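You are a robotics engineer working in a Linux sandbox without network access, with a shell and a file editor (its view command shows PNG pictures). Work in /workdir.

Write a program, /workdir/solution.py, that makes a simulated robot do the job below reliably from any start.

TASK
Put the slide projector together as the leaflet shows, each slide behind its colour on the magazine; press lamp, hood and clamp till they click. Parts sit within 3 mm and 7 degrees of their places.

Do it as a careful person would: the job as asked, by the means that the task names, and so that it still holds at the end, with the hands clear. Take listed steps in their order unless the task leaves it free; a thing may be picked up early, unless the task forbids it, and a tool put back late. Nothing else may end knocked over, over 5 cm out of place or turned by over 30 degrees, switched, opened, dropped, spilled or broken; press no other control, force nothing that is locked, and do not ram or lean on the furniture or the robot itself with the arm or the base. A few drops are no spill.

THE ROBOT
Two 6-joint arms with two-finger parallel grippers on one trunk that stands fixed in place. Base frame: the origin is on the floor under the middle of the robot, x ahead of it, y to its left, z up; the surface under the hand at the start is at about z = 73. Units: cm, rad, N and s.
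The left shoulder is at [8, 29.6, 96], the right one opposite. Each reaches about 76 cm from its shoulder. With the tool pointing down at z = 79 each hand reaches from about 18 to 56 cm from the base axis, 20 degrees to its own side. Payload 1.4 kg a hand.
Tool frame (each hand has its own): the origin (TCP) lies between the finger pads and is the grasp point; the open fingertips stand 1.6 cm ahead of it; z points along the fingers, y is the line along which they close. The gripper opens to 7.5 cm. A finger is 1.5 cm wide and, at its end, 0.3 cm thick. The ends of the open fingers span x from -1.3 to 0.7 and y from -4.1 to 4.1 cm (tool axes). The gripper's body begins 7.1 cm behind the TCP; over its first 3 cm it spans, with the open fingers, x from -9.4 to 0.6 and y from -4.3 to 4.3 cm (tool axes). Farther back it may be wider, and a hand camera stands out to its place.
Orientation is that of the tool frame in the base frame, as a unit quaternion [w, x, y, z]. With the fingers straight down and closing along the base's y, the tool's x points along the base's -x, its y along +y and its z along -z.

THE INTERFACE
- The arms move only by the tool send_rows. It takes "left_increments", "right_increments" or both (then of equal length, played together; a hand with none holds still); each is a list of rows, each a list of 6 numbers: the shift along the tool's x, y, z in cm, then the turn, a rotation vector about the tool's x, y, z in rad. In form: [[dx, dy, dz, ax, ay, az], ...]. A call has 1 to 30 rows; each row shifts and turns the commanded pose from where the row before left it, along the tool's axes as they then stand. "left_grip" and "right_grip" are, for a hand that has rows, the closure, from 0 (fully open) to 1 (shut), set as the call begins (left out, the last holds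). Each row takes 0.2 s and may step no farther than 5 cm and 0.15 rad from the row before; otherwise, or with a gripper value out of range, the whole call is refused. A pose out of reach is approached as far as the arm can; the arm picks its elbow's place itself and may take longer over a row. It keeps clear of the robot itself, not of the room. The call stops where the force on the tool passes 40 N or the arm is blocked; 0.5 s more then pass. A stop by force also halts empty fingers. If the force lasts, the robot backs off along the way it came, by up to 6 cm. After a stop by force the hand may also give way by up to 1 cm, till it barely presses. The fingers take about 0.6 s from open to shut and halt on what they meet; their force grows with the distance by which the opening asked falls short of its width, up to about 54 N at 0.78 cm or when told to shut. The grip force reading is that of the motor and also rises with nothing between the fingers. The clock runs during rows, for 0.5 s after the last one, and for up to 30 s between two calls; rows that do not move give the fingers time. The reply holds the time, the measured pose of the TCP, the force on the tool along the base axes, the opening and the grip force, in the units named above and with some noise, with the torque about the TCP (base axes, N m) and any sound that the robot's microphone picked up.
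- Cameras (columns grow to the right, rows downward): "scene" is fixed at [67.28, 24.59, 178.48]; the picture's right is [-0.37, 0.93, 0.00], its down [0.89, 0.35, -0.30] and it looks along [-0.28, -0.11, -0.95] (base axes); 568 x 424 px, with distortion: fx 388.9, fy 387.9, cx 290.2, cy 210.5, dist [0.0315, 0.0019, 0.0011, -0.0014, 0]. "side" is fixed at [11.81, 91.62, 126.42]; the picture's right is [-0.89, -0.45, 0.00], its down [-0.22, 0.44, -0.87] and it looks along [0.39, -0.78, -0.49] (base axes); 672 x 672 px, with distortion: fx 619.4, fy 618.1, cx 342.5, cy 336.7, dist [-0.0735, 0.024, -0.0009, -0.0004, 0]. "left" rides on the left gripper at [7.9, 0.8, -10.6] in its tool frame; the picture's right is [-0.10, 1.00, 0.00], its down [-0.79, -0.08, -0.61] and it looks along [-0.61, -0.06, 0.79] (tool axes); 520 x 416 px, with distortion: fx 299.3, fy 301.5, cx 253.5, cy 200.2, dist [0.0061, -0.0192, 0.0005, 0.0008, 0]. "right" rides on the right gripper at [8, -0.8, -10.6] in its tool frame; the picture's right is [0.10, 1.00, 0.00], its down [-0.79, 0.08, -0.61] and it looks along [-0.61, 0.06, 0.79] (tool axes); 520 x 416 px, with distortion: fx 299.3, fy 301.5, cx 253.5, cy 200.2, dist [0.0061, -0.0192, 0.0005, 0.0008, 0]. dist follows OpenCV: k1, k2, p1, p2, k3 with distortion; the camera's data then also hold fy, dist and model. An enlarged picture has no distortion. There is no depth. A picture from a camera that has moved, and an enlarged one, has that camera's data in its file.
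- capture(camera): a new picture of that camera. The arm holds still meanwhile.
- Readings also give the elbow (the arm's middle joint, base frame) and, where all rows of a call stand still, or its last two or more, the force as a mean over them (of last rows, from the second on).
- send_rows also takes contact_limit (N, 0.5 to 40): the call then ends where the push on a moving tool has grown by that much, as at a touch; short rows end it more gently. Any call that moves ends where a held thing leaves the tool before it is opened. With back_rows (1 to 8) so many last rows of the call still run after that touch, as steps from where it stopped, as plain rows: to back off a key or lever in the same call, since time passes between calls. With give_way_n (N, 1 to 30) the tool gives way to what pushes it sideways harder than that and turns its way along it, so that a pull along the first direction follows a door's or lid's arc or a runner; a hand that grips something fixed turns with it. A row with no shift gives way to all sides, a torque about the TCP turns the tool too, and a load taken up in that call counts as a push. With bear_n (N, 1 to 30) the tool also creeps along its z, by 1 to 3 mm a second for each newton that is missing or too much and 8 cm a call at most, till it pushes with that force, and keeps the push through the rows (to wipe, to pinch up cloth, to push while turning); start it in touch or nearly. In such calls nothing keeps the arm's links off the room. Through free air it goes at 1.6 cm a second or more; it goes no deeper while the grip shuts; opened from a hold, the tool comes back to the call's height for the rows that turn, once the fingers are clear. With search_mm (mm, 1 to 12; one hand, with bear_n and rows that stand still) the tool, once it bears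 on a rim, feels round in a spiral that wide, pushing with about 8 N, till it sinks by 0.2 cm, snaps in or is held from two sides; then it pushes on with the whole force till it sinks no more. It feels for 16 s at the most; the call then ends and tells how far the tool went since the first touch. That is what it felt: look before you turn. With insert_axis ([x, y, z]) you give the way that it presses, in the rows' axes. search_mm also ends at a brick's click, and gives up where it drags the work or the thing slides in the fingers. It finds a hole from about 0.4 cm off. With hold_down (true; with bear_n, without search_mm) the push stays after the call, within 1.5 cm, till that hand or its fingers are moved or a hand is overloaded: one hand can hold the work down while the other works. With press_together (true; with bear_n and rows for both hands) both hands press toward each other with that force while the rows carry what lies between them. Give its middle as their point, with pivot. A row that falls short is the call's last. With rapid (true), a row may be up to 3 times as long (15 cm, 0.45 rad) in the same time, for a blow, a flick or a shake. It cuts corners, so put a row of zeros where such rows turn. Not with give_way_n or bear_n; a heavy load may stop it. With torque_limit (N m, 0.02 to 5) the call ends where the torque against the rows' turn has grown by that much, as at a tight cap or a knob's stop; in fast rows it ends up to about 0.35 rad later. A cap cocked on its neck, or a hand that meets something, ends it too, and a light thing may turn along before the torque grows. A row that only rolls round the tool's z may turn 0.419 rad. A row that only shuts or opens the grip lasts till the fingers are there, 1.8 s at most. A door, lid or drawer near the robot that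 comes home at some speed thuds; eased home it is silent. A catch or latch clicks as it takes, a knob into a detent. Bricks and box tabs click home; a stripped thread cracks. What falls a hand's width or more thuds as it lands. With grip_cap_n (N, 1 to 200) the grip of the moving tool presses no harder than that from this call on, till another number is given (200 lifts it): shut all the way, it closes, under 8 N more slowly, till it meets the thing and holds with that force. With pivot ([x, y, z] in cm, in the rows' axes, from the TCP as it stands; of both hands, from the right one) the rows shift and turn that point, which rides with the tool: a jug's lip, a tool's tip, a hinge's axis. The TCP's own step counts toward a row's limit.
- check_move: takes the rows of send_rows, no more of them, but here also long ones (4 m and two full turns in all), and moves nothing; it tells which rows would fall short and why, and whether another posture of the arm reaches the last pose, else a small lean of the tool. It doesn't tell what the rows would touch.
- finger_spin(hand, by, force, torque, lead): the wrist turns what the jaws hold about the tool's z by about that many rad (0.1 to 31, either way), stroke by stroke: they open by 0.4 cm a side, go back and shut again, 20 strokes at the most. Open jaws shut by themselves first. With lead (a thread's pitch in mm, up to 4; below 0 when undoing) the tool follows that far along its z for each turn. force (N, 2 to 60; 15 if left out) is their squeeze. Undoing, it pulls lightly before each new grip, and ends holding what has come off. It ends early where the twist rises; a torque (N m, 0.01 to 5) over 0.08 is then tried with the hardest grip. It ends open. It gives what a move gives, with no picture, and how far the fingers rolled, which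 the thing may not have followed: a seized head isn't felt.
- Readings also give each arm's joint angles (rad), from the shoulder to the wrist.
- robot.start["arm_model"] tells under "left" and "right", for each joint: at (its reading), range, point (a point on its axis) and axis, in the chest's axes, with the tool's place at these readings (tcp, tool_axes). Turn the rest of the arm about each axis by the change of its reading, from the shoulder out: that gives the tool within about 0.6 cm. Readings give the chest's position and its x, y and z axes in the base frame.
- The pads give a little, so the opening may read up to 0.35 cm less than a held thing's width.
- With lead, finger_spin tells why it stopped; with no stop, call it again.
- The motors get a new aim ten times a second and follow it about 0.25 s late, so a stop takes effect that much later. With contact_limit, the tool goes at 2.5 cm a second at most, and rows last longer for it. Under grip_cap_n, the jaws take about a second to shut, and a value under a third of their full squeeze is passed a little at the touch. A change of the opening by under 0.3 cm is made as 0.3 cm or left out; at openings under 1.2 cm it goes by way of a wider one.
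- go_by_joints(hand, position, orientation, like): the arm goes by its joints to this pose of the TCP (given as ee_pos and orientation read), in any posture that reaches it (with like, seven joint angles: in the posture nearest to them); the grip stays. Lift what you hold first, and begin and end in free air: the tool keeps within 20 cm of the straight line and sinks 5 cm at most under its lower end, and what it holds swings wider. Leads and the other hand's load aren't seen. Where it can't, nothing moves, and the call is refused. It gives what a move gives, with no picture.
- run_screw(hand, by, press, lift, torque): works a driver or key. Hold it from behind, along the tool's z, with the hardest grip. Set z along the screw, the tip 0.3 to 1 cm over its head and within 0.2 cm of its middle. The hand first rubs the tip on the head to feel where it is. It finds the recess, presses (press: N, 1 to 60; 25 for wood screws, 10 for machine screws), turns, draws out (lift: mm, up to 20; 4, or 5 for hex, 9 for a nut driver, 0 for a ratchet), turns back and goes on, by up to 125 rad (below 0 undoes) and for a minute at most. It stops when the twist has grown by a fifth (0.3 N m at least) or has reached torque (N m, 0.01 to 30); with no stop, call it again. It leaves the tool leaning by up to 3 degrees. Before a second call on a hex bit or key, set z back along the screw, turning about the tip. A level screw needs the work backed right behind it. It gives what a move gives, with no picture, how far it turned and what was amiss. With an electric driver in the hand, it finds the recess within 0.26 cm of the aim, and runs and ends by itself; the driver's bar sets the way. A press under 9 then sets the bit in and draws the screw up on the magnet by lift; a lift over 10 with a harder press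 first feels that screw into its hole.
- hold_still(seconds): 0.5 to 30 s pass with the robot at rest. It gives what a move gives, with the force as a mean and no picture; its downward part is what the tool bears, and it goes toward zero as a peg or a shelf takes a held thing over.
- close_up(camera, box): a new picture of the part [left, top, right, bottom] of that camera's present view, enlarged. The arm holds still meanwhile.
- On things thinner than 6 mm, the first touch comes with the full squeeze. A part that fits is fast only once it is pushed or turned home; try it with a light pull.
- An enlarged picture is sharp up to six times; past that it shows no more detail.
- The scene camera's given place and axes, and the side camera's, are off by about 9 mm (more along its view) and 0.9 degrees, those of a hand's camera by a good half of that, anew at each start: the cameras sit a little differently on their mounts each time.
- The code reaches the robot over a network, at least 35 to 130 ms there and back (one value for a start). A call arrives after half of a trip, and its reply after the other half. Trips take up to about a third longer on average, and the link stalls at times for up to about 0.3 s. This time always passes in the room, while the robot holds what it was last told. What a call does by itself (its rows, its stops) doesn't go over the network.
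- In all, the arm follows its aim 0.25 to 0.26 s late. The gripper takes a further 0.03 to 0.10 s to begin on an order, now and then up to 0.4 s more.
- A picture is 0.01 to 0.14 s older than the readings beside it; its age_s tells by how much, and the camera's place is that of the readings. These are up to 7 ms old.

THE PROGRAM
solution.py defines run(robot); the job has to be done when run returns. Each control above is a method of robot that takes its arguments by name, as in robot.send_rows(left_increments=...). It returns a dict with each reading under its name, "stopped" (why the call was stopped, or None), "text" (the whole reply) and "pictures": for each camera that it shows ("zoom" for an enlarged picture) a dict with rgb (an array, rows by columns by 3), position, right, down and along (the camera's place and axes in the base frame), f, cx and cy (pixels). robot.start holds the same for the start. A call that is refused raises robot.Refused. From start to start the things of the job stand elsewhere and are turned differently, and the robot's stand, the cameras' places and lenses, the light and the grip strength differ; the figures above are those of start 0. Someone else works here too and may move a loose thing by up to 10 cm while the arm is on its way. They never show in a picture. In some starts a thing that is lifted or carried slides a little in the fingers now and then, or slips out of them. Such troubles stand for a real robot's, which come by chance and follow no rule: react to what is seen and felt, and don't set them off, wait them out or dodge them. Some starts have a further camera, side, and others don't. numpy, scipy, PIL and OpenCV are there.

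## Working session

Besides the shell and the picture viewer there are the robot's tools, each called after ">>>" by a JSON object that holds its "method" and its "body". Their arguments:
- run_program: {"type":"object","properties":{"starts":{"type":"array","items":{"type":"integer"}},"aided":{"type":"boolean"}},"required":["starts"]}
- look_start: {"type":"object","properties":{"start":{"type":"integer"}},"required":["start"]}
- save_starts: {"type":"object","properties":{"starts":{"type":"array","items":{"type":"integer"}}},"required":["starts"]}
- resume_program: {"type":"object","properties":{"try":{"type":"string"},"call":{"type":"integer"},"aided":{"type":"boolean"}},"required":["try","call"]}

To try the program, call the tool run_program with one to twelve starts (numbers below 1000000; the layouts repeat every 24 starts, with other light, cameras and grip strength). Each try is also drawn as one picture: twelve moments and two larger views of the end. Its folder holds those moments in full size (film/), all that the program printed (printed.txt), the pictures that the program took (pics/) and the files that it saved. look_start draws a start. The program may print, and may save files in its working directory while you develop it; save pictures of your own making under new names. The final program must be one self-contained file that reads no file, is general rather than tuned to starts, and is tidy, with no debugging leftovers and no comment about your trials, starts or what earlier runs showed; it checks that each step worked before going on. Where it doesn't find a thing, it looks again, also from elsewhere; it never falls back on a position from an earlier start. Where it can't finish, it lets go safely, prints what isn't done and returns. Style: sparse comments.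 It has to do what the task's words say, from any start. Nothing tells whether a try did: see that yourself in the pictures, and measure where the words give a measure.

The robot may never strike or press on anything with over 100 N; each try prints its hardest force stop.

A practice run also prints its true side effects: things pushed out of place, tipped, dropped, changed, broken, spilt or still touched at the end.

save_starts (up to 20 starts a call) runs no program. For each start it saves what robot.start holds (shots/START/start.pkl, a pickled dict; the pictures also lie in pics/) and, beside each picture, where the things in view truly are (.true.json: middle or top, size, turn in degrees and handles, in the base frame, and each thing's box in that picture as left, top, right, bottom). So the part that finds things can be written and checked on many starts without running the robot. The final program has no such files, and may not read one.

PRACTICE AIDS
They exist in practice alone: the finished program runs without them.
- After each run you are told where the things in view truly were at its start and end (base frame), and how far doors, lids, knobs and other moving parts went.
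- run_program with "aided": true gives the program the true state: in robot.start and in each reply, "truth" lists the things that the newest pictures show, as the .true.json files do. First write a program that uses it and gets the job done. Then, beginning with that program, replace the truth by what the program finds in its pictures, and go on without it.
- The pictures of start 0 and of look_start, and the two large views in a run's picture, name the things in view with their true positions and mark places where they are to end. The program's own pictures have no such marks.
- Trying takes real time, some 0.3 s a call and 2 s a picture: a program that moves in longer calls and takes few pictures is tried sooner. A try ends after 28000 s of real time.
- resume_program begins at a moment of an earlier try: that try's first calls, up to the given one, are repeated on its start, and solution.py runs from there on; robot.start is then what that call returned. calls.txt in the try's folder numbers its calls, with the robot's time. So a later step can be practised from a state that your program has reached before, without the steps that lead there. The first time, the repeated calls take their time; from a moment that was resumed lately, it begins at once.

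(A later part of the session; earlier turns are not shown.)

```bash
cd /workdir && ls && wc -l src/*.py solution.py
```

```text
all24.sh
ba.py
build.py
build.sh
cams.pkl
col.py
dev.py
e1.py
e2.py
e3.py
e4.py
e5.py
e6.py
e7.py
ed.py
exp_head.py
fk1.py
fk2.py
layout.txt
lib.py
m_clamp.py
m_fing.py
m_parts.py
m_proj.py
m_tray.py
m_win.py
maps.py
mont.py
ov.py
parts1.pkl
pics
proj1.pkl
runs
shots
solution.py
src
src_v1
start0
t1.py
t10.py
t11.py
t12.py
t13.py
t14.py
t15.py
t16.py
t2.py
t3.py
t4.py
t5.py
t6.py
t7.py
t8.py
t9.py
v
   312 src/act.py
   106 src/debug.py
    74 src/exp_base.py
   148 src/find.py
   429 src/job.py
   120 src/kin.py
   130 src/models.py
   148 src/models_param.py
   389 src/plan.py
   257 src/see.py
   158 src/shape.py
   343 src/world.py
  2392 solution.py
  5006 total
```

```bash
cd /workdir && cat src/job.py
```

```text
class Seat:
    """Where a part belongs on its holder, the heights over it at which to stop and look, and where to press it."""

    def __init__(self, holder, place, stops, catch=None):
        self.holder, self.pose, self.stops, self.catch = holder, shift(place), stops, catch


def plate_seat(slot_name):
    return Seat('projector', (SLOTS[slot_name][0], AXIS_Y, AXIS_Z), (2.5,))


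SEATS = {
    'lamp': Seat('projector', (SOCKET_X, AXIS_Y, 3.1), (1.8,), catch=(0, 0, 6.0)),
    'mirror': plate_seat('mirror'), 'condenser 1': plate_seat('rear'), 'condenser 2': plate_seat('front'), 'filter': plate_seat('filter'),
    'hood': Seat('projector', (HOOD_X, AXIS_Y, DECK), (6.6, 1.2), catch=(0, 0, 8.45)),
    'lens': Seat('projector', (CRADLE_X + LENS_OFFSET, AXIS_Y, AXIS_Z), (2.4,)),
    'clamp': Seat('projector', (CRADLE_X, AXIS_Y, 5.25), (2.6,), catch=(0, 0, 3.77)),
    'magazine': Seat('projector', (*WELL, DECK), (1.2,))}
UNDER_HOOD = list(SEATS)[:5]
GRIP, TRIES = 30, 16
SEARCH = [(0, 0), (0, 0), *circle(0.13, n=4)[[0, 2, 1, 3]], *circle(0.25, n=6)[[1, 4, 2, 5, 0, 3]]]


class Hands(Body):
    """Takes parts, sets them in and presses them home."""

    def __init__(self, robot):
        super().__init__(robot)
        self.failed = []

    def post_witness(self, worker, point, poses):
        """Sets the other hand where its camera sees a point from the side; returns that arm if it could."""
        arm, world = self.other(worker), self.world
        busy = np.array([skeleton(worker, q) for q in [worker.q, *worker.solve(np.array(poses))[0]]])
        own = unit((point - apply(poses[-1], worker.mount[:3, 3])) * [1, 1, 0])
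        scene = [(finger_model(round(worker.opening, 2)), poses[-1]), *world.scene([self.load(worker)])]
        targets = point + np.array(list(product((-1.5, 1.5), (-1.5, 1.5), (0, 1.5))))

        def cost(eye, T):
            if gap(skeleton(arm, arm.solve(T)[0]), busy) < 19:
                return np.inf
            return 3 * self.hidden(eye, targets, scene) + (unit((point - eye) * [1, 1, 0]) @ own) ** 2 + 0.5 * (apart(T, arm.pose)[0] > 12)

        T, least = self.vantage(arm, point, (28, 38, 50), (40, 55), cost)
        if self.sees(arm, point) and cost(arm.camera.pose[:3, 3], arm.pose) < least + 0.3:
            return arm
        if np.isfinite(least):
            with suppress(NoWay):
                self.travel(arm, T, 7.5)
                return arm

    def approach(self, thing, plan):
        """Brings a hand over a thing and plans again on what it sees there, shunning grasps that have failed."""
        grasps = grasps_of(thing.kind)
        bias = np.zeros((2, len(grasps.poses)))
        for name, a, T in self.failed:
            bias[a] += 1.5 * (name == thing.name) * (np.abs(grasps.poses - T)[:, :3] < [0.4, 0.4, 0.4, 1.0]).all((1, 2))
        move, checked = plan(bias), False
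        for _ in range(5):
            if not np.isfinite(move.cost):
                if checked or not any(f.good for f in self.views_of(thing)):
                    break
                move, checked = plan(bias), True
                continue
            arm, (T, opening) = self.arms[move.a], move.first.tool(move.a, move.g)
            self.failed.append((thing.name, move.a, grasps.poses[move.g]))
            self.travel(arm, self.clear_above(arm, raised(T, BACK_OFF * way_out(T)), opening)[-1], max(opening, 4.0))
            self.failed.pop()
            there = arm.pose
            if not any(f.good or (f.fair and (n or thing.parent)) for n, f in enumerate(islice(self.views_of(thing), 2))):
                raise Lost(thing)
            bias[move.a, move.g] -= 0.5
            move = plan(bias)
            distance, angle = apart(T, move.first.tool(move.a, move.g)[0])
            if np.isfinite(move.cost) and self.arms[move.a] is arm and distance < 2 and angle < 0.3 and apart(there, arm.pose)[0] < 1:
                return move
        raise Trouble(f'there is no way to take the {thing.name}')

    def close_on(self, thing, move, force):
        """Goes down on a thing and shuts the fingers; returns the tool's pose in the thing's frame."""
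        arm, station = self.arms[move.a], move.first
        (T, opening), width = station.tool(move.a, move.g), station.grasps.widths[move.g]
        way, skew, before = way_out(T), station.skews[station.best[move.a, move.g]], thing.pose
        self.failed.append((thing.name, move.a, station.grasps.poses[move.g]))
        self.move(arm, [*self.clear_above(arm, raised(T, BACK_OFF * way), opening)[::-1], raised(T, 2.8 * way)], steady=True, opening=opening)
        result = self.inspect(arm, thing)
        if result.count > 60 and result.support < 0.25:
            raise Lost(thing)
        change = thing.pose @ inv(before)
        if thing.kind in ROUND:
            change = shift(thing.centre) @ frame(Rot.align_vectors(*[P[:3, :3] @ ROUND[thing.kind] for P in (thing.pose, before)])[0].as_matrix()) @ shift(-apply(before, thing.model.centre))
        if apart(change @ T, T)[0] > 1.2:
            raise Trouble(f'the {thing.name} has moved')
        T = change @ T
        self.move(arm, [raised(T, 2.2 * way), T], 0.4, steady=True)
        if apart(arm.pose, T)[0] > 0.22:
            self.move(arm, [T], steady=True)
        if apart(arm.pose, T)[0] > 0.45:
            raise Trouble(f'the fingers met something at the {thing.name}')
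        if (apply(T, HULL)[:, 2] - self.world.level(T[:3, 3])).min() < 0.15:
            self.feel(arm, raised(T, -0.3 * EZ))
        self.grip(arm, 0, grip_cap_n=force)
        for _ in range(3):
            if skew and arm.opening > width + 0.1:
                self.grip(arm, min(arm.opening + 0.6, 7.5))
                self.grip(arm, 0)
        if not -0.5 < arm.opening - width < (1.5 if skew else 0.3) or arm.opening < 0.5 * width:
            self.grip(arm, min(max(opening, arm.opening + 0.6), 7.5))
            raise Trouble(f'the fingers did not close on the {thing.name}')
        self.failed.pop()
        off = inv(arm.pose) @ T
        return station.grasps.poses[move.g] @ inv(shift(off[0, 3], 0, off[2, 3]) @ turn(EY, rotvec(off)[1]))

    def pick(self, thing, move):
        """Takes and lifts a part; tells whether it lies square in the fingers."""
        arm, skew = self.arms[move.a], move.first.skews[move.first.best[move.a, move.g]]
        grasp = self.close_on(thing, move, GRIP)
        pose, excess = arm.pose @ inv(grasp), max(arm.opening + 0.05 - move.first.grasps.widths[move.g], 0)
        tips, rest = apply(arm.pose, [0, 0, 0.7]), np.clip(excess / 2.2, 0, abs(skew))
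        pose = shift(tips) @ turn(EZ, -np.sign(skew) * rest) @ shift(-tips) @ pose
        cov = both(arm.pose) @ spread([0.1, 0.03, 0.1], [1.2, 2, 1.2]) @ both(arm.pose).T + spread([0.3, 0.3, 0.1], [2, 2, 2 + 30 * rest]) * bool(skew)
        self.world.put(thing.name, pose, carry(tips, pose[:3, 3]) @ cov @ carry(tips, pose[:3, 3]).T, arm)
        arm.width = arm.opening
        self.move(arm, [raised(arm.pose, 2.2 * EZ)], 0.8)
        self.move(arm, self.clear_above(arm, arm.pose, arm.opening))
        return excess < 0.3

    def set_in(self, arm, thing, move, slack):
        """Lowers a held part into a station under the eye of both cameras, feeling about if it meets a rim."""
        world, station, holder = self.world, move.second, move.second.holder
        pose = station.poses[station.best[move.a, move.g]]
        relative = inv(holder.pose) @ pose if holder else pose
        target = lambda: holder.pose @ relative if holder else relative
        tool = lambda height, aside=(0, 0): raised(target(), [*aside, height]) @ inv(thing.local)
        height = lambda: thing.pose[2, 3] - target()[2, 3]
        stage = self.clear_above(arm, tool(station.stops[0] + 1), arm.opening)
        self.travel(arm, stage[-1])
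        witness = self.post_witness(arm, apply(target(), thing.model.centre) + station.stops[-1] * EZ, stage[::-1] + [tool(0)])

        def watch():
            since = world.looks
            for eye in (witness, arm) if witness else (arm,):
                self.inspect(eye, thing, (thing.centre + apply(target(), thing.model.centre)) / 2)
            if holder and max(t.seen for t in (holder, *world.riders(holder.parent or holder))) <= since:
                raise Trouble(f'the {holder.name} is not where it was')
            if clearance(tool(0), hand_at(arm.opening), ROOM - 0.4, world.scene([thing]))[0] < 0 or arm.solve(tool(0))[1] < 0:
                raise Trouble(f'the {thing.name} cannot be set down as it lies in the fingers')

        def sink(rim, floor, aside):
            reach = np.clip(yielding(arm, 4.0)[1], 0.9, 1.5)
            while True:
                self.feel(arm, tool(max(rim - reach, floor - 0.5), aside))
                if height() < floor + slack or height() > rim - 0.3:
                    return height() < floor + slack
                rim = height()

        watch()
        self.move(arm, self.clear_above(arm, tool(station.stops[0] + 1), arm.opening)[::-1], 2.0)
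        for stop, floor in zip(station.stops, [*station.stops[1:], 0]):
            for aside in SEARCH if holder else SEARCH[:1]:
                self.move(arm, [raised(arm.pose, max(stop - height(), 0) * EZ), tool(stop, aside)], 0.8, steady=True)
                watch()
                for _ in range(3):
                    if np.linalg.norm((thing.pose @ inv(thing.local) - tool(stop, aside))[:2, 3]) > (0.09 if holder else 0.3):
                        self.move(arm, [tool(stop, aside)], steady=True)
                if sink(stop - 0.5, floor, aside) or not holder:
                    break
            else:
                raise Misfit(f'the {thing.name} does not go in')
        return target()

    def open_and_leave(self, arm, thing=None, holder=None):
        self.relax(arm)
        self.grip(arm, min(arm.opening + 0.1 + 2 * DROP_GAP, 7.5))
        if thing:
            lever = carry(thing.centre, thing.pose[:3, 3])
            self.world.hand_over(thing, holder, lever @ spread(0.1, 2) @ lever.T)
        T = raised(arm.pose, BACK_OFF * way_out(arm.pose))
        self.feel(arm, raised(arm.pose, 1.8 * way_out(arm.pose)))
        self.move(arm, self.clear_above(arm, T, arm.opening))

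    def press(self, thing, catch):
        """Presses a part home with shut fingertips, harder and harder; tells whether it clicked."""
        point = lambda: apply(thing.pose, catch)
        tips, choices = np.array([(x, y, 1.5) for x in (-0.5, 0.7) for y in (-0.3, 0.3)]), []
        for arm, tilt, roll in product(self.arms, np.radians(np.arange(0, 53, 7.5)), np.radians(np.arange(-105, 106, 15))):
            R = leaning(self.heading(arm, point()), tilt) @ rot(EZ, roll)
            depth = tips @ R[2]
            tip = R @ np.average(tips, 0, np.exp(-(depth - depth.min()) / 0.15))
            choices.append((arm, frame(R, -np.array([*tip[:2], depth.min()])), 2 * tilt + 0.01 * gap(arm.pose[:3, 3], point())))
        cost = np.array([ease(arm, raised(T, point())[None], 3)[0] + extra for arm, T, extra in choices])
        cost[clearance(np.array([raised(T, point() + 0.3 * EZ) for _, T, _ in choices]), hand_at(0), ROOM, self.world.scene([thing])) <= 0] = np.inf
        if not np.isfinite(cost.min()):
            raise Trouble(f'there is no way to press the {thing.name}')
        arm, T, _ = choices[cost.argmin()]
        tool, clicks = lambda height: raised(T, point() + height * EZ), self.clicks
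        self.travel(arm, self.clear_above(arm, tool(2), 3.0)[-1], 3.0)
        self.inspect(arm, thing)
        self.move(arm, [tool(2), tool(0.6)], steady=True, opening=0)
        self.inspect(arm, thing)
        self.move(arm, [tool(0.5)], steady=True)
        with suppress(Trouble):
            self.feel(arm, tool(-0.4))
            for force in range(6, 45, 4):
                if self.clicks == clicks and arm.force[2] < 32:
                    q = arm.kin.solve(arm.reading(tool(arm.pose[2, 3] - tool(0)[2, 3])))[0]
                    self.send(arm, paced([arm.aim, arm.kin.forward(q + yielding(arm, force)[0])], 0.6))
        self.relax(arm)
        self.move(arm, [tool(1.5), *self.clear_above(arm, tool(3), 3.0)], opening=3.0)
        return self.clicks > clicks

    def withdraw(self, arm):
        """Takes a hand up and out of whatever it is near."""
        with suppress(Trouble):
            if self.room(arm, [arm.pose], arm.opening)[0] < SAFE:
                way = 2.5 * EZ if self.load(arm) else BACK_OFF * way_out(arm.pose)
                self.relax(arm)
                self.move(arm, self.clear_above(arm, arm.true(within_reach(arm, raised(arm.pose, way))), arm.opening), 0.8)


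class Job(Hands):
    """Works through the leaflet's steps, checking each."""

    def __init__(self, robot):
        super().__init__(robot)
        self.seats, self.done, self.clicked = dict(SEATS), [], set()
        self.pulls, self.firm = 0, True

    def survey(self):
        self.world.take_stock(self.overview(), self.done)

    def locate(self, name):
        world = self.world
        if name not in world.things:
            self.survey()
        if name not in world.things and not self.search(name, world.last_seen.get(name, np.array([50, 0, TOP]))):
            raise Stuck(f'the {name} is nowhere to be seen')
        return world[name]

    def goal(self, thing):
        seat = self.seats[thing.name]
        holder = self.world[seat.holder]
        poses = [holder.pose @ seat.pose @ S for S in ALIKE[thing.kind]]
        if thing.kind in ('mirror', 'filter', *LABELS):
            extra = [0.5 * (S[0, 0] < 0) + 3 * (S[2, 2] < 0.5) * (thing.pose[2, 2] > 0.9) for S in ALIKE[thing.kind]]
        else:
            extra = [0.1 * apart(T, thing.pose)[1] for T in poses]
        return Station(thing.kind, poses, DROP_GAP, extra, holder, seat.stops)

    def bring_near(self):
        """Pulls the projector by its gate to where the hands can work on it."""
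        world, projector = self.world, self.world['projector']
        step = plan_pull(world, self.done) if self.pulls < 4 else None
        if step is None or not np.isfinite(plan_haul(world, step, 0).cost):
            return
        self.pulls += 1
        end = projector.pose[:3, 3] + step
        move = self.approach(projector, lambda bias: plan_haul(world, step, bias))
        if np.linalg.norm(projector.pose[:3, 3] + step - end) > 1:
            return
        arm = self.arms[move.a]
        self.close_on(projector, move, 50)
        start = arm.pose
        with suppress(Trouble):
            self.send(arm, paced([arm.aim, arm.reading(raised(start, step + 0.8 * unit(step)))], 0.6))
        projector.local = raised(projector.pose, (arm.pose - start)[:3, 3] * [1, 1, 0])
        world.filter.loosen(projector, spread([0.6, 0.6, 0], [0, 0, 4]))
        self.open_and_leave(arm)
        if sum(f.good for f in islice(self.views_of(projector), 2)) < 2:
            self.survey()

    def deliver(self, thing):
        """Takes a held part to its seat, or to a rest from which it can be taken better."""
        arm, seat, goal = thing.parent, self.seats[thing.name], self.goal(thing)
        self.inspect(arm, thing)
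        move = plan_place(self.world, thing, goal, self.firm)
        if not np.isfinite(move.cost):
            raise Stuck(f'there is no way to put the {thing.name} down')
        clicks = self.clicks
        pose = self.set_in(arm, thing, move, 0.7 if seat.catch and move.second is goal else 0.3)
        self.open_and_leave(arm, thing, move.second.holder)
        if move.second.holder:
            lever = carry(apply(pose, thing.model.centre), pose[:3, 3])
            self.world.put(thing.name, pose, lever @ spread([0.06, 0.06, 0.2 if seat.catch else 0.06], 1.5) @ lever.T, move.second.holder)
        if self.clicks > clicks and move.second is goal:
            self.clicked.add(thing.name)

    def misfit(self, thing):
        """How far a part is from its seat: sideways and upward in cm, and in angle."""
        seat = self.seats[thing.name]
        goal = self.world[seat.holder].pose @ seat.pose
        off = thing.centre - apply(goal, thing.model.centre)
        angle = min(apart(thing.pose, goal @ S)[1] for S in ALIKE[thing.kind])
        if thing.kind in ROUND:
            angle = np.arccos(np.clip((thing.pose[:3, :3] @ ROUND[thing.kind]) @ goal[:3, :3] @ ROUND[thing.kind], -1, 1))
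        return np.array([np.linalg.norm(off[:2]), off[2], np.degrees(angle)])

    def in_seat(self, thing, proud):
        """Looks at a part until two views show it in its seat, or all the views there are have been tried."""
        within = lambda: (self.misfit(thing) < [0.3, 0.3 + proud, 7]).all()
        if self.misfit(thing)[0] > 1.0:
            return False
        fits = []
        for result in self.views_of(thing):
            fits.append(result)
            if sum(f.fair for f in fits) >= 2 - (len(fits) > 2) and within():
                return True
        if not any(f.fair for f in fits):
            raise Lost(thing)
        return within()

    def secure(self, thing):
        """Tells whether a part sits as it should, pressing it home if it has a catch."""
        catch = self.seats[thing.name].catch
        if catch and thing.name not in self.clicked:
            if not self.in_seat(thing, 0.6):
                return False
            if not any(self.press(thing, catch) for _ in range(2)):
                return False
            self.clicked.add(thing.name)
        return self.in_seat(thing, 0)

    def advance(self, name):
        """One step toward seating a part; true once it has been seen in its seat."""
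        thing = self.locate(name)
        if not isinstance(thing.parent, Arm):
            if self.secure(thing):
                return True
            self.bring_near()
            thing = self.locate(name)
            move = self.approach(thing, lambda bias: plan_pick(self.world, thing, self.goal(thing), bias))
            self.clicked.discard(name)
            self.firm = self.pick(thing, move)
        self.deliver(thing)
        return False

    def fit_part(self, name):
        for _ in range(TRIES):
            try:
                if self.advance(name):
                    return self.done.append(name)
            except Trouble as trouble:
                print(trouble)
                self.recover(trouble)
        raise Stuck(f'the {name} could not be fitted')

    def recover(self, trouble):
        for arm in self.arms:
            self.withdraw(arm)
        if isinstance(trouble, Lost) and trouble.thing.name != 'projector':
            self.world.forget(trouble.thing)
        elif isinstance(trouble, (Misfit, NoWay)) and any(map(self.load, self.arms)):
            self.firm = False
        else:
            with suppress(Trouble):
                self.survey()

    def read_labels(self):
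        """Gives each slide the slot behind the label of its colour."""
        magazine, costs = self.world['magazine'], np.zeros((len(SLIDE_SLOTS), len(LABELS)))
        spots = lambda xs, z: apply(magazine.pose, [[(x + d, -2.85, z + d) for d in (-0.2, 0, 0.2)] for x in xs])
        expected = np.array([SHADES[PAINTS[c]] - SHADES[PAINTS['beige']] for c in LABELS])
        eyes, read = [], np.zeros(len(SLIDE_SLOTS), bool)
        for _ in range(4):
            labels, scene = spots(SLIDE_SLOTS, 1.6), self.world.scene()
            cost = lambda eye, T: 4 * (unit(eye - labels[3, 1]) @ magazine.pose[:3, 1]) + 4 * self.hidden(eye, labels[:, 1], scene) + sum(gap(eye, e) < 10 for e in eyes)
            T, least, arm = min(((*self.vantage(arm, labels[3, 1], (22, 32, 45), (35, 50, 60), cost), arm) for arm in self.arms), key=lambda choice: choice[1])
            if not np.isfinite(least):
                break
            self.travel(arm, T, 7.5)
            view = self.look(arm, labels[3, 1], 8)
            eyes.append(view.eye)
            if self.world.observe(view, arm.camera, magazine).good:
                colour = lambda P: np.median(shades(sample(view.rgb, view.project(P))), -2)
                seen = colour(spots(SLIDE_SLOTS, 1.6)) - colour(apply(magazine.pose, [(x, -2.85, 1.6) for x in SLIDE_SLOTS[1:] - 0.75]))
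                clear = np.array([not self.hidden(view.eye, P, self.world.scene(hands=True)) for P in spots(SLIDE_SLOTS, 1.6)])
                costs += clear[:, None] * np.linalg.norm((seen[:, None] - expected) * [0.5, 1, 1], axis=2)
                read |= clear
            slots, colours = linear_sum_assignment(costs)
            if read.all() and (colours == costs.argmin(1)).all():
                break
        if read.sum() < len(read) - 1:
            raise Stuck('the labels cannot be read')
        self.seats |= {LABELS[c]: Seat('magazine', (SLIDE_SLOTS[k], 0, 2.875), (2.7,)) for k, c in zip(slots, colours)}

    def assemble(self):
        self.locate('projector')
        for arm in self.arms:
            with suppress(Trouble):
                self.get_bearings(arm)
        for name in SEATS:
            self.fit_part(name)
        self.read_labels()
        for name in list(self.seats)[len(SEATS):]:
            self.fit_part(name)
        for name in list(self.seats)[len(UNDER_HOOD):]:
            self.done.remove(name)
            self.fit_part(name)

    def finish(self):
        """Puts down whatever is still held and takes the hands away."""
        for arm in self.arms:
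            if thing := self.load(arm):
                with suppress(Trouble):
                    move = plan_rest(self.world, thing)
                    if np.isfinite(move.cost):
                        self.set_in(arm, thing, move, 0.3)
                with suppress(Trouble):
                    drop = apply(thing.pose, thing.model.points)[:, 2].min() - self.world.level(thing.centre)
                    self.move(arm, [raised(arm.pose, -max(drop, 0.1) * EZ)], 0.5, contact_limit=8)
                with suppress(Trouble):
                    self.open_and_leave(arm, thing)
            self.withdraw(arm)
            with suppress(Trouble):
                self.park(arm)


def run(robot):
    job = Job(robot)
    try:
        job.assemble()
    except (Stuck, Trouble) as reason:
        print(reason)
    finally:
        job.finish()
        left = [name for name in (*SEATS, *LABELS) if name not in job.done]
        print('Not done: ' + ', '.join(left) if left else 'The projector is put together.')
```

```bash
cd /workdir && cat src/act.py src/debug.py
```

```text
SIGHT = np.radians(29)
SAFE, CEILING = 1.4, TOP + 10.5
STICK = np.array([3.5, 6, -8, 4, 2.5, 2.5]) / 1000
STIFFNESS = np.array([80, 80, 80, 20, 10, 10]) * 100.0


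class Trouble(Exception):
    """A step went otherwise than planned."""


class NoWay(Trouble):
    """An arm cannot get to a pose."""


class Misfit(Trouble):
    """A part does not go in as it is held."""


class Lost(Trouble):
    def __init__(self, thing):
        super().__init__(f'the {thing.name} is not where it was')
        self.thing = thing


class Stuck(Exception):
    """The job cannot go on."""


def between(A, B, share):
    return frame(A[:3, :3] @ rot(rotvec(A[:3, :3].T @ B[:3, :3]), share), A[:3, 3] + share * (B[:3, 3] - A[:3, 3]))


def apart(A, B):
    d = difference(A, B)
    return np.linalg.norm(d[:3]), np.linalg.norm(d[3:])


def paced(poses, speed):
    """Evenly spaced poses along a chain, closer at both ends."""
    lengths = np.array([max(d, 28 * a) for d, a in map(apart, poses, poses[1:])]) + 1e-6
    marks, total = np.concatenate([[0], np.cumsum(lengths)]), lengths.sum()
    out, at = [], 0.0
    while at < total - 1e-9:
        at = min(at + min(speed, 0.8 + 0.5 * at, 0.5 + 0.4 * (total - at)), total)
        k = min(np.searchsorted(marks, at), len(lengths)) - 1
        out.append(between(poses[k], poses[k + 1], (at - marks[k]) / lengths[k]))
    return out


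def shaken(arm, aims, sizes):
    """Aims with a slight wobble that keeps the joints from sticking."""
    phase = np.pi / 2 * (np.arange(len(aims))[:, None] + [0.5, 1.5, 1.5, 1.5, 0.5, 0.5])
    wobble = np.sign(np.sin(phase)) * STICK * np.reshape(sizes, (-1, 1))
    return [arm.kin.forward(q) for q in arm.kin.solve(np.array(aims))[0] + wobble]


def yielding(arm, force):
    """How far the soft joints give under a downward force at the tool."""
    axes, points, _ = arm.axes(arm.q)
    lever = np.cross(axes, arm.read[:3, 3] - points)[:, 2]
    return -force * lever / STIFFNESS, force * lever @ (lever / STIFFNESS)


def leaning(yaw, tilt=0.0):
    """Fingers pointing down, then leant toward a heading, with the camera behind them."""
    return rot(EZ, yaw) @ rot(EY, -tilt) @ DOWN


def aimed(arm, point, yaw, zenith, distance):
    R = leaning(yaw, zenith - SIGHT)
    return frame(R, point - R @ (arm.mount[:3, 3] + distance * np.array([-np.sin(SIGHT), 0, np.cos(SIGHT)])))


def within_reach(arm, T):
    for _ in range(4):
        q, spare, _ = arm.solve(T)
        if spare < 0.5:
            T = raised(T, (0.55 - spare) * 1.2 * unit(arm.kin.base - apply(T, arm.kin.wrist)) * [1, 1, 0])
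    return np.clip(arm.solve(T)[0], arm.kin.range[:, 0] + 0.03, arm.kin.range[:, 1] - 0.03)


def skeleton(arm, q):
    joints, T = arm.axes(q)[1], arm.kin.forward(q)
    hand = apply(T, [(0, 0, 0), (0, 0, 4), (7, 0, -11), (-6, 0, -8), (-4.4, 0, -15)])
    return np.vstack([np.linspace(joints[2], joints[3], 4), joints[4], hand])


def gap(A, B):
    return np.linalg.norm(A.reshape(-1, 1, 3) - B.reshape(-1, 3), axis=-1).min()


class Body:
    """Moves the arms clear of all that is known, and looks through the cameras."""

    def __init__(self, robot):
        self.robot, self.world = robot, World(robot.start)
        self.arms, self.clicks = self.world.arms, 0

    def call(self, name, **arguments):
        try:
            reply = getattr(self.robot, name)(**arguments)
        except self.robot.Refused as refusal:
            raise Trouble(f'a move was refused: {refusal}') from refusal
        for arm in self.arms:
            self.world.follow(arm, arm.take(reply))
        self.clicks += bool(re.search(r'heard:.*(snap|click)', reply['text']))
        return reply

    def send(self, arm, aims, opening=None, **options):
        """Commands poses, one a row, and keeps track of the last."""
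        if opening is not None:
            options[arm.side + '_grip'] = float(np.clip(1 - opening / 7.5, 0, 1))
        for k in range(0, len(aims), 30):
            chain = [arm.aim, *aims[k:k + 30]]
            rows = [[*S[:3, 3].tolist(), *rotvec(S).tolist()] for S in (inv(A) @ B for A, B in zip(chain, chain[1:]))]
            stopped = self.call('send_rows', **{arm.side + '_increments': rows}, **options)['stopped']
            arm.aim = chain[-1]
            if stopped:
                arm.aim, arm.rests = arm.read, 0
            if (load := self.load(arm)) and opening is None and arm.opening < 0.6 * arm.width:
                self.world.forget(load)
                raise Trouble(f'the {load.name} slipped out of the fingers')
            if stopped:
                raise Trouble(f'the {arm.side} arm was stopped: {stopped}')

    def grip(self, arm, opening, **options):
        self.send(arm, [arm.aim] * 2, opening, **options)

    def move(self, arm, poses, speed=1.5, steady=False, **options):
        """Moves through free air; a steady move ends in a dying wobble, which brings the tool much nearer."""
        aims = paced([arm.aim, *map(arm.reading, poses)], speed)
        if steady:
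            aims += shaken(arm, aims[-1:] * 13, [*np.linspace(1.9, 0.7, 12), 0])
        self.send(arm, aims, **options)
        if steady and (arm.rests < 2 or apart(arm.aim, arm.read)[0] < 0.6):
            arm.rests += 1
            arm.aim = between(arm.aim, arm.read, max(1 / arm.rests, 0.3))
        elif apart(arm.aim, arm.read)[0] > 1.6:
            self.relax(arm)
            raise Trouble(f'the {arm.side} arm was held up')

    def feel(self, arm, T):
        """Moves slowly, wobbling, toward a pose that may lie beyond a touch."""
        aims = paced([arm.aim, arm.reading(T)], 0.18)
        self.send(arm, shaken(arm, aims + aims[-1:] * 4, [1.1] * len(aims) + [1.1, 1.1, 0.8, 0]))

    def relax(self, arm):
        self.send(arm, paced([arm.aim, arm.read], 1.5))

    def load(self, arm):
        return next((t for t in self.world.things.values() if t.parent is arm), None)

    def outline(self, arm, opening):
        """Points on a hand and its load, with the room that each needs."""
        load, points, room = self.load(arm), hand_at(opening), np.minimum(ROOM, 0.7)
        skin = apply(load.local, load.model.skin(0.8)) if load else np.zeros((0, 3))
        return np.vstack([points, skin]), np.concatenate([room, np.zeros(len(skin))])

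    def room(self, arm, poses, opening):
        return clearance(np.array(poses), *self.outline(arm, opening), self.world.scene([self.load(arm)]), NEAR)

    def clear_above(self, arm, T, opening):
        """Poses from T up to where there is room enough to travel."""
        poses = [arm.true(within_reach(arm, raised(T, h * EZ))) if h else T for h in np.arange(0, 17, 1.5)]
        low = np.array([apply(P, self.outline(arm, opening)[0])[:, 2].min() for P in poses])
        return poses[:np.argmax(np.minimum(self.room(arm, poses, opening), SAFE + 0.2) + 0.1 * np.minimum(low, CEILING)) + 1]

    def route(self, arm, end, opening):
        """Joint angles along the lowest arch to a pose that leaves room all the way."""
        q0, q1 = arm.q, arm.solve(end)[0]
        count = int(max(np.abs(q1 - q0).max() / 0.08, apart(arm.pose, end)[0] / 2)) + 2
        line = [arm.true(q) for q in np.linspace(q0, q1, count)]
        low, high = sorted((line[0][2, 3], line[-1][2, 3]))
        ends, best = self.room(arm, [line[0], line[-1]], opening), None
        for level in (low, high, *(high + np.array([2, 4, 7, 10, 14, 20]))):
            heights = lambda T: np.arange(T[2, 3], level, 1.5)
            poses = [(line[0], z) for z in heights(line[0])] + [(T, max(T[2, 3], level)) for T in line] + [(line[-1], z) for z in heights(line[-1])[::-1]]
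            way = [within_reach(arm, raised(T, (z - T[2, 3]) * EZ)) for T, z in poses]
            room = self.room(arm, [arm.true(q) for q in way], opening)
            short = (np.minimum(SAFE, np.minimum(*[e + 0.3 * np.arange(len(way))[::s] for e, s in zip(ends - 0.25, (1, -1))])) - room).max()
            if best is None or short < best[0]:
                best = short, way
            if short <= 0:
                break
        if best[0] > SAFE - 0.3:
            raise NoWay(f'the {arm.side} arm has no free way')
        return best[1]

    def other(self, arm):
        return self.arms[arm is self.arms[0]]

    def travel(self, arm, end, opening=None):
        width = arm.opening if opening is None else opening
        way, other = self.route(arm, end, max(width, arm.opening)), self.other(arm)
        if gap(np.array([skeleton(arm, q) for q in way[::2] + way[-1:]]), skeleton(other, other.q)) < 16:
            self.park(other)
        self.move(arm, [*map(arm.true, way[1:-1]), end], 2.5 if self.load(arm) else 3.9, opening=opening)

    def park(self, arm):
        side = np.sign(arm.kin.base[1])
        T = frame(leaning(0), [42, 33 * side, 90]) if self.load(arm) else frame(leaning(1.3 * side), [13, 56 * side, 102])
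        if apart(arm.pose, T)[0] > 6:
            self.move(arm, [arm.true(q) for q in self.route(arm, T, arm.opening)[1:]], 3.9)

    def picture(self, arm, box):
        picture = self.robot.close_up(camera=arm.side, box=[int(v) for v in box])['pictures']['zoom']
        self.world.follow(arm, pose_of(picture) @ inv(arm.mount))
        return View(picture, arm.camera.pose)

    def look(self, arm, point, radius):
        """A picture by a hand's camera that takes in a ball about a point."""
        lens, Q = arm.lens, apply(inv(arm.camera.pose), point)
        half = lens['size'] / 2 * np.clip(2 * radius * lens['f'] / Q[2] / lens['size'][1], 0.2, 0.8)
        middle = np.clip(Q[:2] / Q[2] * lens['f'] + [lens['cx'], lens['cy']], half, lens['size'] * [1, 0.81] - half)
        return self.picture(arm, [*(middle - half), *(middle + half)])

    def sees(self, arm, point):
        Q = apply(inv(arm.camera.pose), point)
        return 8 < Q[2] < 70 and abs(Q[0]) < 0.65 * Q[2] and -0.45 < Q[1] / Q[2] < 0.35

    def vantage(self, arm, point, distances, zeniths, extra):
        """The handiest pose from which a hand's camera sees a point, and its cost."""
        yaws = self.heading(arm, point) + np.radians(np.arange(-90, 91, 15))
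        T = np.array([aimed(arm, point, *way) for way in product(yaws, np.radians(zeniths), distances)])
        cost = ease(arm, T, 0)
        k = np.flatnonzero(np.isfinite(cost))
        if len(k):
            cost[k] += np.where(self.room(arm, T[k], 7.5) > SAFE, [extra(apply(P, arm.mount[:3, 3]), P) for P in T[k]], np.inf)
        return T[cost.argmin()], cost.min()

    def heading(self, arm, point):
        x, y = (point - arm.kin.base)[:2]
        return np.arctan2(y, x)

    def overview(self):
        """The whole table in one sharp picture from the camera overhead."""
        for arm in self.arms:
            self.park(arm)
        wide = self.robot.capture(camera='scene')['pictures']['scene']
        view = View(wide, self.world.overhead.pose)
        table = np.array([[x, y, TOP + 1] for x in np.arange(24, 86, 2.0) for y in np.arange(-58, 72, 2.0)])
        uv = view.project(table)
        uv = uv[view.holds(uv, 0)]
        size = (view.size * view.f / np.median(view.depth(table)) / 9.5).astype(int)
        spaced = lambda values, k: np.clip(np.linspace(values.min(), values.max() - size[k], int(np.ptp(values) / (size[k] - 3)) + 1), 0, view.size[k] - size[k]).astype(int)
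        corners = [(x, y) for y in spaced(uv[:, 1], 1) for x in spaced(uv[(uv[:, 1] >= y) & (uv[:, 1] <= y + size[1]), 0], 0)]
        tiles = [self.robot.close_up(camera='scene', box=[*map(int, c), *map(int, c + size)])['pictures']['zoom'] for c in corners]
        return Survey(View(stitch(wide, tiles), view.pose))

    def find_fingers(self, arm):
        """Learns how the camera sits on the hand from the open fingers."""
        world, view = self.world, self.picture(arm, np.tile(arm.lens['size'], 2) * [0.25, 0.31, 0.73, 0.79])
        result = fit(view, finger_model(round(arm.opening, 2)), arm.pose, 2 * world.filter.doubt(world.seen_from(arm.camera, arm)) + BLUR)
        if result.support > 0.45:
            world.absorb(view, arm.camera, arm, result)
        return result.support > 0.45

    def get_bearings(self, arm):
        """Learns the errors of an arm from views of the projector and of the tray on its side."""
        world, known = self.world, self.find_fingers(arm)
        trays = sorted((t for t in world.things.values() if 'tray' in t.name), key=lambda t: np.linalg.norm(t.centre - arm.kin.base))
        for thing, swing in [(world['projector'], 0), (world['projector'], 60), *[(tray, -45) for tray in trays[:1]]]:
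            wish = self.heading(arm, thing.centre) - np.sign(arm.kin.base[1]) * np.radians(swing)
            T, cost = self.vantage(arm, thing.centre, [33], (30, 40, 50), lambda eye, T: 2 * abs(wrap(np.arctan2(-T[1, 0], -T[0, 0]) - wish)))
            if np.isfinite(cost):
                self.travel(arm, T)
                known = known or self.find_fingers(arm)
                world.observe(self.look(arm, thing.centre, 16), arm.camera)

    def inspect(self, arm, thing, point=None):
        view = self.look(arm, thing.centre if point is None else point, min(thing.model.radius, 11) + 3.5)
        return self.world.observe(view, arm.camera, thing)

    def hidden(self, eye, targets, scene):
        return (cast(eye, unit(targets - eye), scene)[0] < np.linalg.norm(targets - eye, axis=1) - 0.7).mean()

    def views_of(self, thing):
        """Fits of a thing, first from where the hands are, then from other sides."""
        eyes = []
        for arm in sorted(self.arms, key=lambda arm: np.linalg.norm(arm.pose[:3, 3] - thing.centre)):
            if self.sees(arm, thing.centre):
                eyes.append(arm.camera.pose[:3, 3])
                yield self.inspect(arm, thing)
        for _ in range(3):
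            targets, scene = apply(thing.pose, thing.model.skin(2.0)), self.world.scene([thing])
            cost = lambda eye, T: 3 * self.hidden(eye, targets, scene) + sum(max(unit(eye - thing.centre) @ unit(e - thing.centre), 0) ** 6 for e in eyes)
            choices = [(*self.vantage(arm, thing.centre, (22, 32, 45), (20, 35, 50), cost), arm) for arm in self.arms if not self.load(arm)]
            T, least, arm = min(choices, key=lambda choice: choice[1])
            if np.isfinite(least):
                self.travel(arm, T, 7.5)
                eyes.append(arm.camera.pose[:3, 3])
                yield self.inspect(arm, thing)

    def search(self, name, hint):
        """Looks for a thing with the hands' cameras, beginning near a hint."""
        spots = [np.array([x, y, TOP]) for x in (34, 50, 66) for y in range(-40, 61, 20)]
        for point in [np.array([*hint[:2], TOP])] * 2 + sorted(spots, key=lambda P: np.linalg.norm(P - hint)):
            fresh = lambda eye, T: 2 * (gap(eye, np.array([arm.camera.pose[:3, 3] for arm in self.arms])) < 15)
            T, cost, arm = min(((*self.vantage(arm, point, (30, 38), (10, 25, 40), fresh), arm) for arm in self.arms), key=lambda choice: choice[1])
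            if np.isfinite(cost):
                self.travel(arm, T, 7.5)
                view = self.look(arm, point, 16)
                self.world.observe(view, arm.camera)
                survey = Survey(view)
                for model, pose in self.world.scene(hands=True):
                    if not any(model is MODELS[tray] for tray in ('optics tray', 'slide tray')):
                        survey.take(model, pose, 0 if model is MODELS['projector'] else -1)
                if self.world.discover(survey, arm.camera, name, 0.45):
                    return True
        return False


# ---- development only ----
import pickle, time, traceback
np.set_printoptions(precision=2, suppress=True, linewidth=200)

_print, OUT, TAIL = print, open('trace.txt', 'w'), []
def print(*a, **k):
    _print(*a, **k, file=OUT, flush=True)
    text = ' '.join(map(str, a))
    if not text.startswith(' ') and text: TAIL.append(text[-200:].replace('\n', ' | '))

class Logged:
    def __init__(self, robot):
        self.robot, self.start, self.Refused, self.n, self.last = robot, robot.start, robot.Refused, 0, robot.start
        self.add('start', {}, robot.start)
    def add(self, name, args, r):
        d = {k: v for k, v in r.items() if k != 'pictures'}
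        d['pictures'] = {c: {k: v for k, v in p.items() if k != 'rgb'} for c, p in r.get('pictures', {}).items()}
        if not REPLAY:
            with open('log.pkl', 'ab') as f:
                pickle.dump((name, args, d), f)
    def __getattr__(self, name):
        def call(**k):
            self.n += 1
            r = getattr(self.robot, name)(**k)
            self.add(name, k, r); self.last = r
            if name == 'send_rows':
                h = 'left' if 'left_increments' in k else 'right'
                extra = [l[:230] for l in r['text'].split('\n') if not l.startswith(('left_', 'right_', 'clock', 'chest', 'left joints allow', 'right joints allow'))]
                print(f"    #{self.n} t={r['clock']} {h[0]} n={len(k[h + '_increments'])} {r[h + '_ee_pos']} F{r[h + '_wrist_force']} op={r[h + '_opening']}/{r[h + '_grasp_force']}", r['stopped'] or '', *extra)
            return r
        return call

def traced(cls, name, show, after=None):
    plain = getattr(cls, name)
    def wrapper(self, *a, **k):
        text = show(self, *a, **k)
        if text: print(text)
        out = plain(self, *a, **k)
        if after: print(after(self, out, *a, **k))
        return out
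    setattr(cls, name, wrapper)

_confirm = World.confirm
def confirm(self, view, camera, thing, suspect=False):
    before, rel = thing.local, inv(camera.pose) @ thing.pose
    r = _confirm(self, view, camera, thing, suspect)
    d = difference(inv(camera.pose) @ thing.pose, rel)
    print(f"{'  *' if suspect else '   '}{thing.name[:9]}{'' if r.good else '?' if r.fair else '!!'} {r.support:.2f}/{r.count}/c{r.cost:.0f} d={np.linalg.norm(d[:3]):.2f},{np.degrees(np.linalg.norm(d[3:])):.1f}", end='\n' if suspect else ';')
    return r
World.confirm = confirm
def note_view(self, view):
    if not REPLAY:
        with open('views.pkl', 'ab') as f:
            pickle.dump((LOG.n, view.pose, {n: t.pose for n, t in self.things.items()}, [(a.pose, a.opening) for a in self.arms]), f)
_observe = World.observe
def observe(self, view, camera, focus=None):
    print(f'    @{LOG.n} {camera.parent.side[0] if camera.parent else "top"}', end='')
    r = _observe(self, view, camera, focus)
    if not focus: print()
    note_view(self, view)
    return r
World.observe = observe
_stock = World.take_stock
def take_stock(self, survey, fitted=()):
    before = {n: t.centre for n, t in self.things.items()}
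    print(f'  stock @{LOG.n}')
    _stock(self, survey, fitted)
    note_view(self, survey.view)
    if not REPLAY: cv2.imwrite(f'stock{LOG.n}.jpg', survey.view.rgb[:, :, ::-1]); pickle.dump((survey.view.f, survey.view.c), open(f'stock{LOG.n}.pkl', 'wb'))
    news = [f'{n}{t.centre.round(1)}' for n, t in self.things.items() if before and (n not in before or np.linalg.norm(before[n] - t.centre) > 1)]
    print(('' if before else ' ') + 'found', *news, 'missing', [n for n in (*SEATS, *LABELS, 'projector', 'slide tray', 'optics tray', 'leaflet') if n not in self.things])
World.take_stock = take_stock
def shown(plan):
    def wrapper(world, thing, *a):
        t = time.process_time(); m = plan(world, thing, *a)
        tilt = lambda st: np.degrees(np.arccos(-st.tool(m.a, m.g)[0][2, 2])) if hasattr(st, 'best') and np.isfinite(m.cost) else 0
        k = m.first.best[m.a, m.g] if hasattr(m.first, 'best') else 0
        print(f"  {plan.__name__} {'LR'[m.a]} g={m.g} w={m.first.grasps.widths[m.g]:.2f} cost={m.cost:.2f} skew={np.degrees(m.first.skews[k]):.0f} tilts {tilt(m.first):.0f}>{tilt(m.second):.0f}", '' if not a or m.second is a[0] else f'via {m.second.poses[0][:3, 3]} up {m.second.poses[0][2, :3]}', f'{time.process_time() - t:.1f}s')
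        return m
    return wrapper
plan_pick, plan_place, plan_haul = map(shown, (plan_pick, plan_place, plan_haul))
for _n in ('approach', 'close_on', 'open_and_leave', 'post_witness', 'set_in', 'search', 'finish'):
    traced(Job, _n, lambda self, *a, _n=_n, **k: f'  {_n} (call {LOG.n})')
traced(Job, 'press', lambda self, *a: '  press', lambda self, out, t, c: f'  clicked {out}' if out else f'no click {t.name}')
traced(Job, 'in_seat', lambda self, *a: '', lambda self, out, t, p: f'  in_seat {out} {self.misfit(t)} {(inv(self.world[self.seats[t.name].holder].pose) @ t.pose)[:3, 3]}')
traced(Job, 'read_labels', lambda self: '  labels', lambda self, out: f'  labels {list(self.seats)[9:]}')
traced(Job, 'fit_part', lambda self, name: f' == {name} (call {LOG.n}, t={LOG.last["clock"]})')
_feel = Body.feel
def feel(self, arm, T):
    _feel(self, arm, T)
    if self.load(arm): print('    feel left', (arm.pose - T)[:3, 3])
Body.feel = feel

_run, REPLAY = run, False
def run(robot):
    global LOG
    LOG = Logged(robot)
    try:
        _run(LOG)
    except Exception:
        print(traceback.format_exc())
    print(f'cpu {time.process_time():.0f} calls {LOG.n}')
    OUT.close()
    _print(*TAIL[:-3][:8], *TAIL[-3:], sep='\n')
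```

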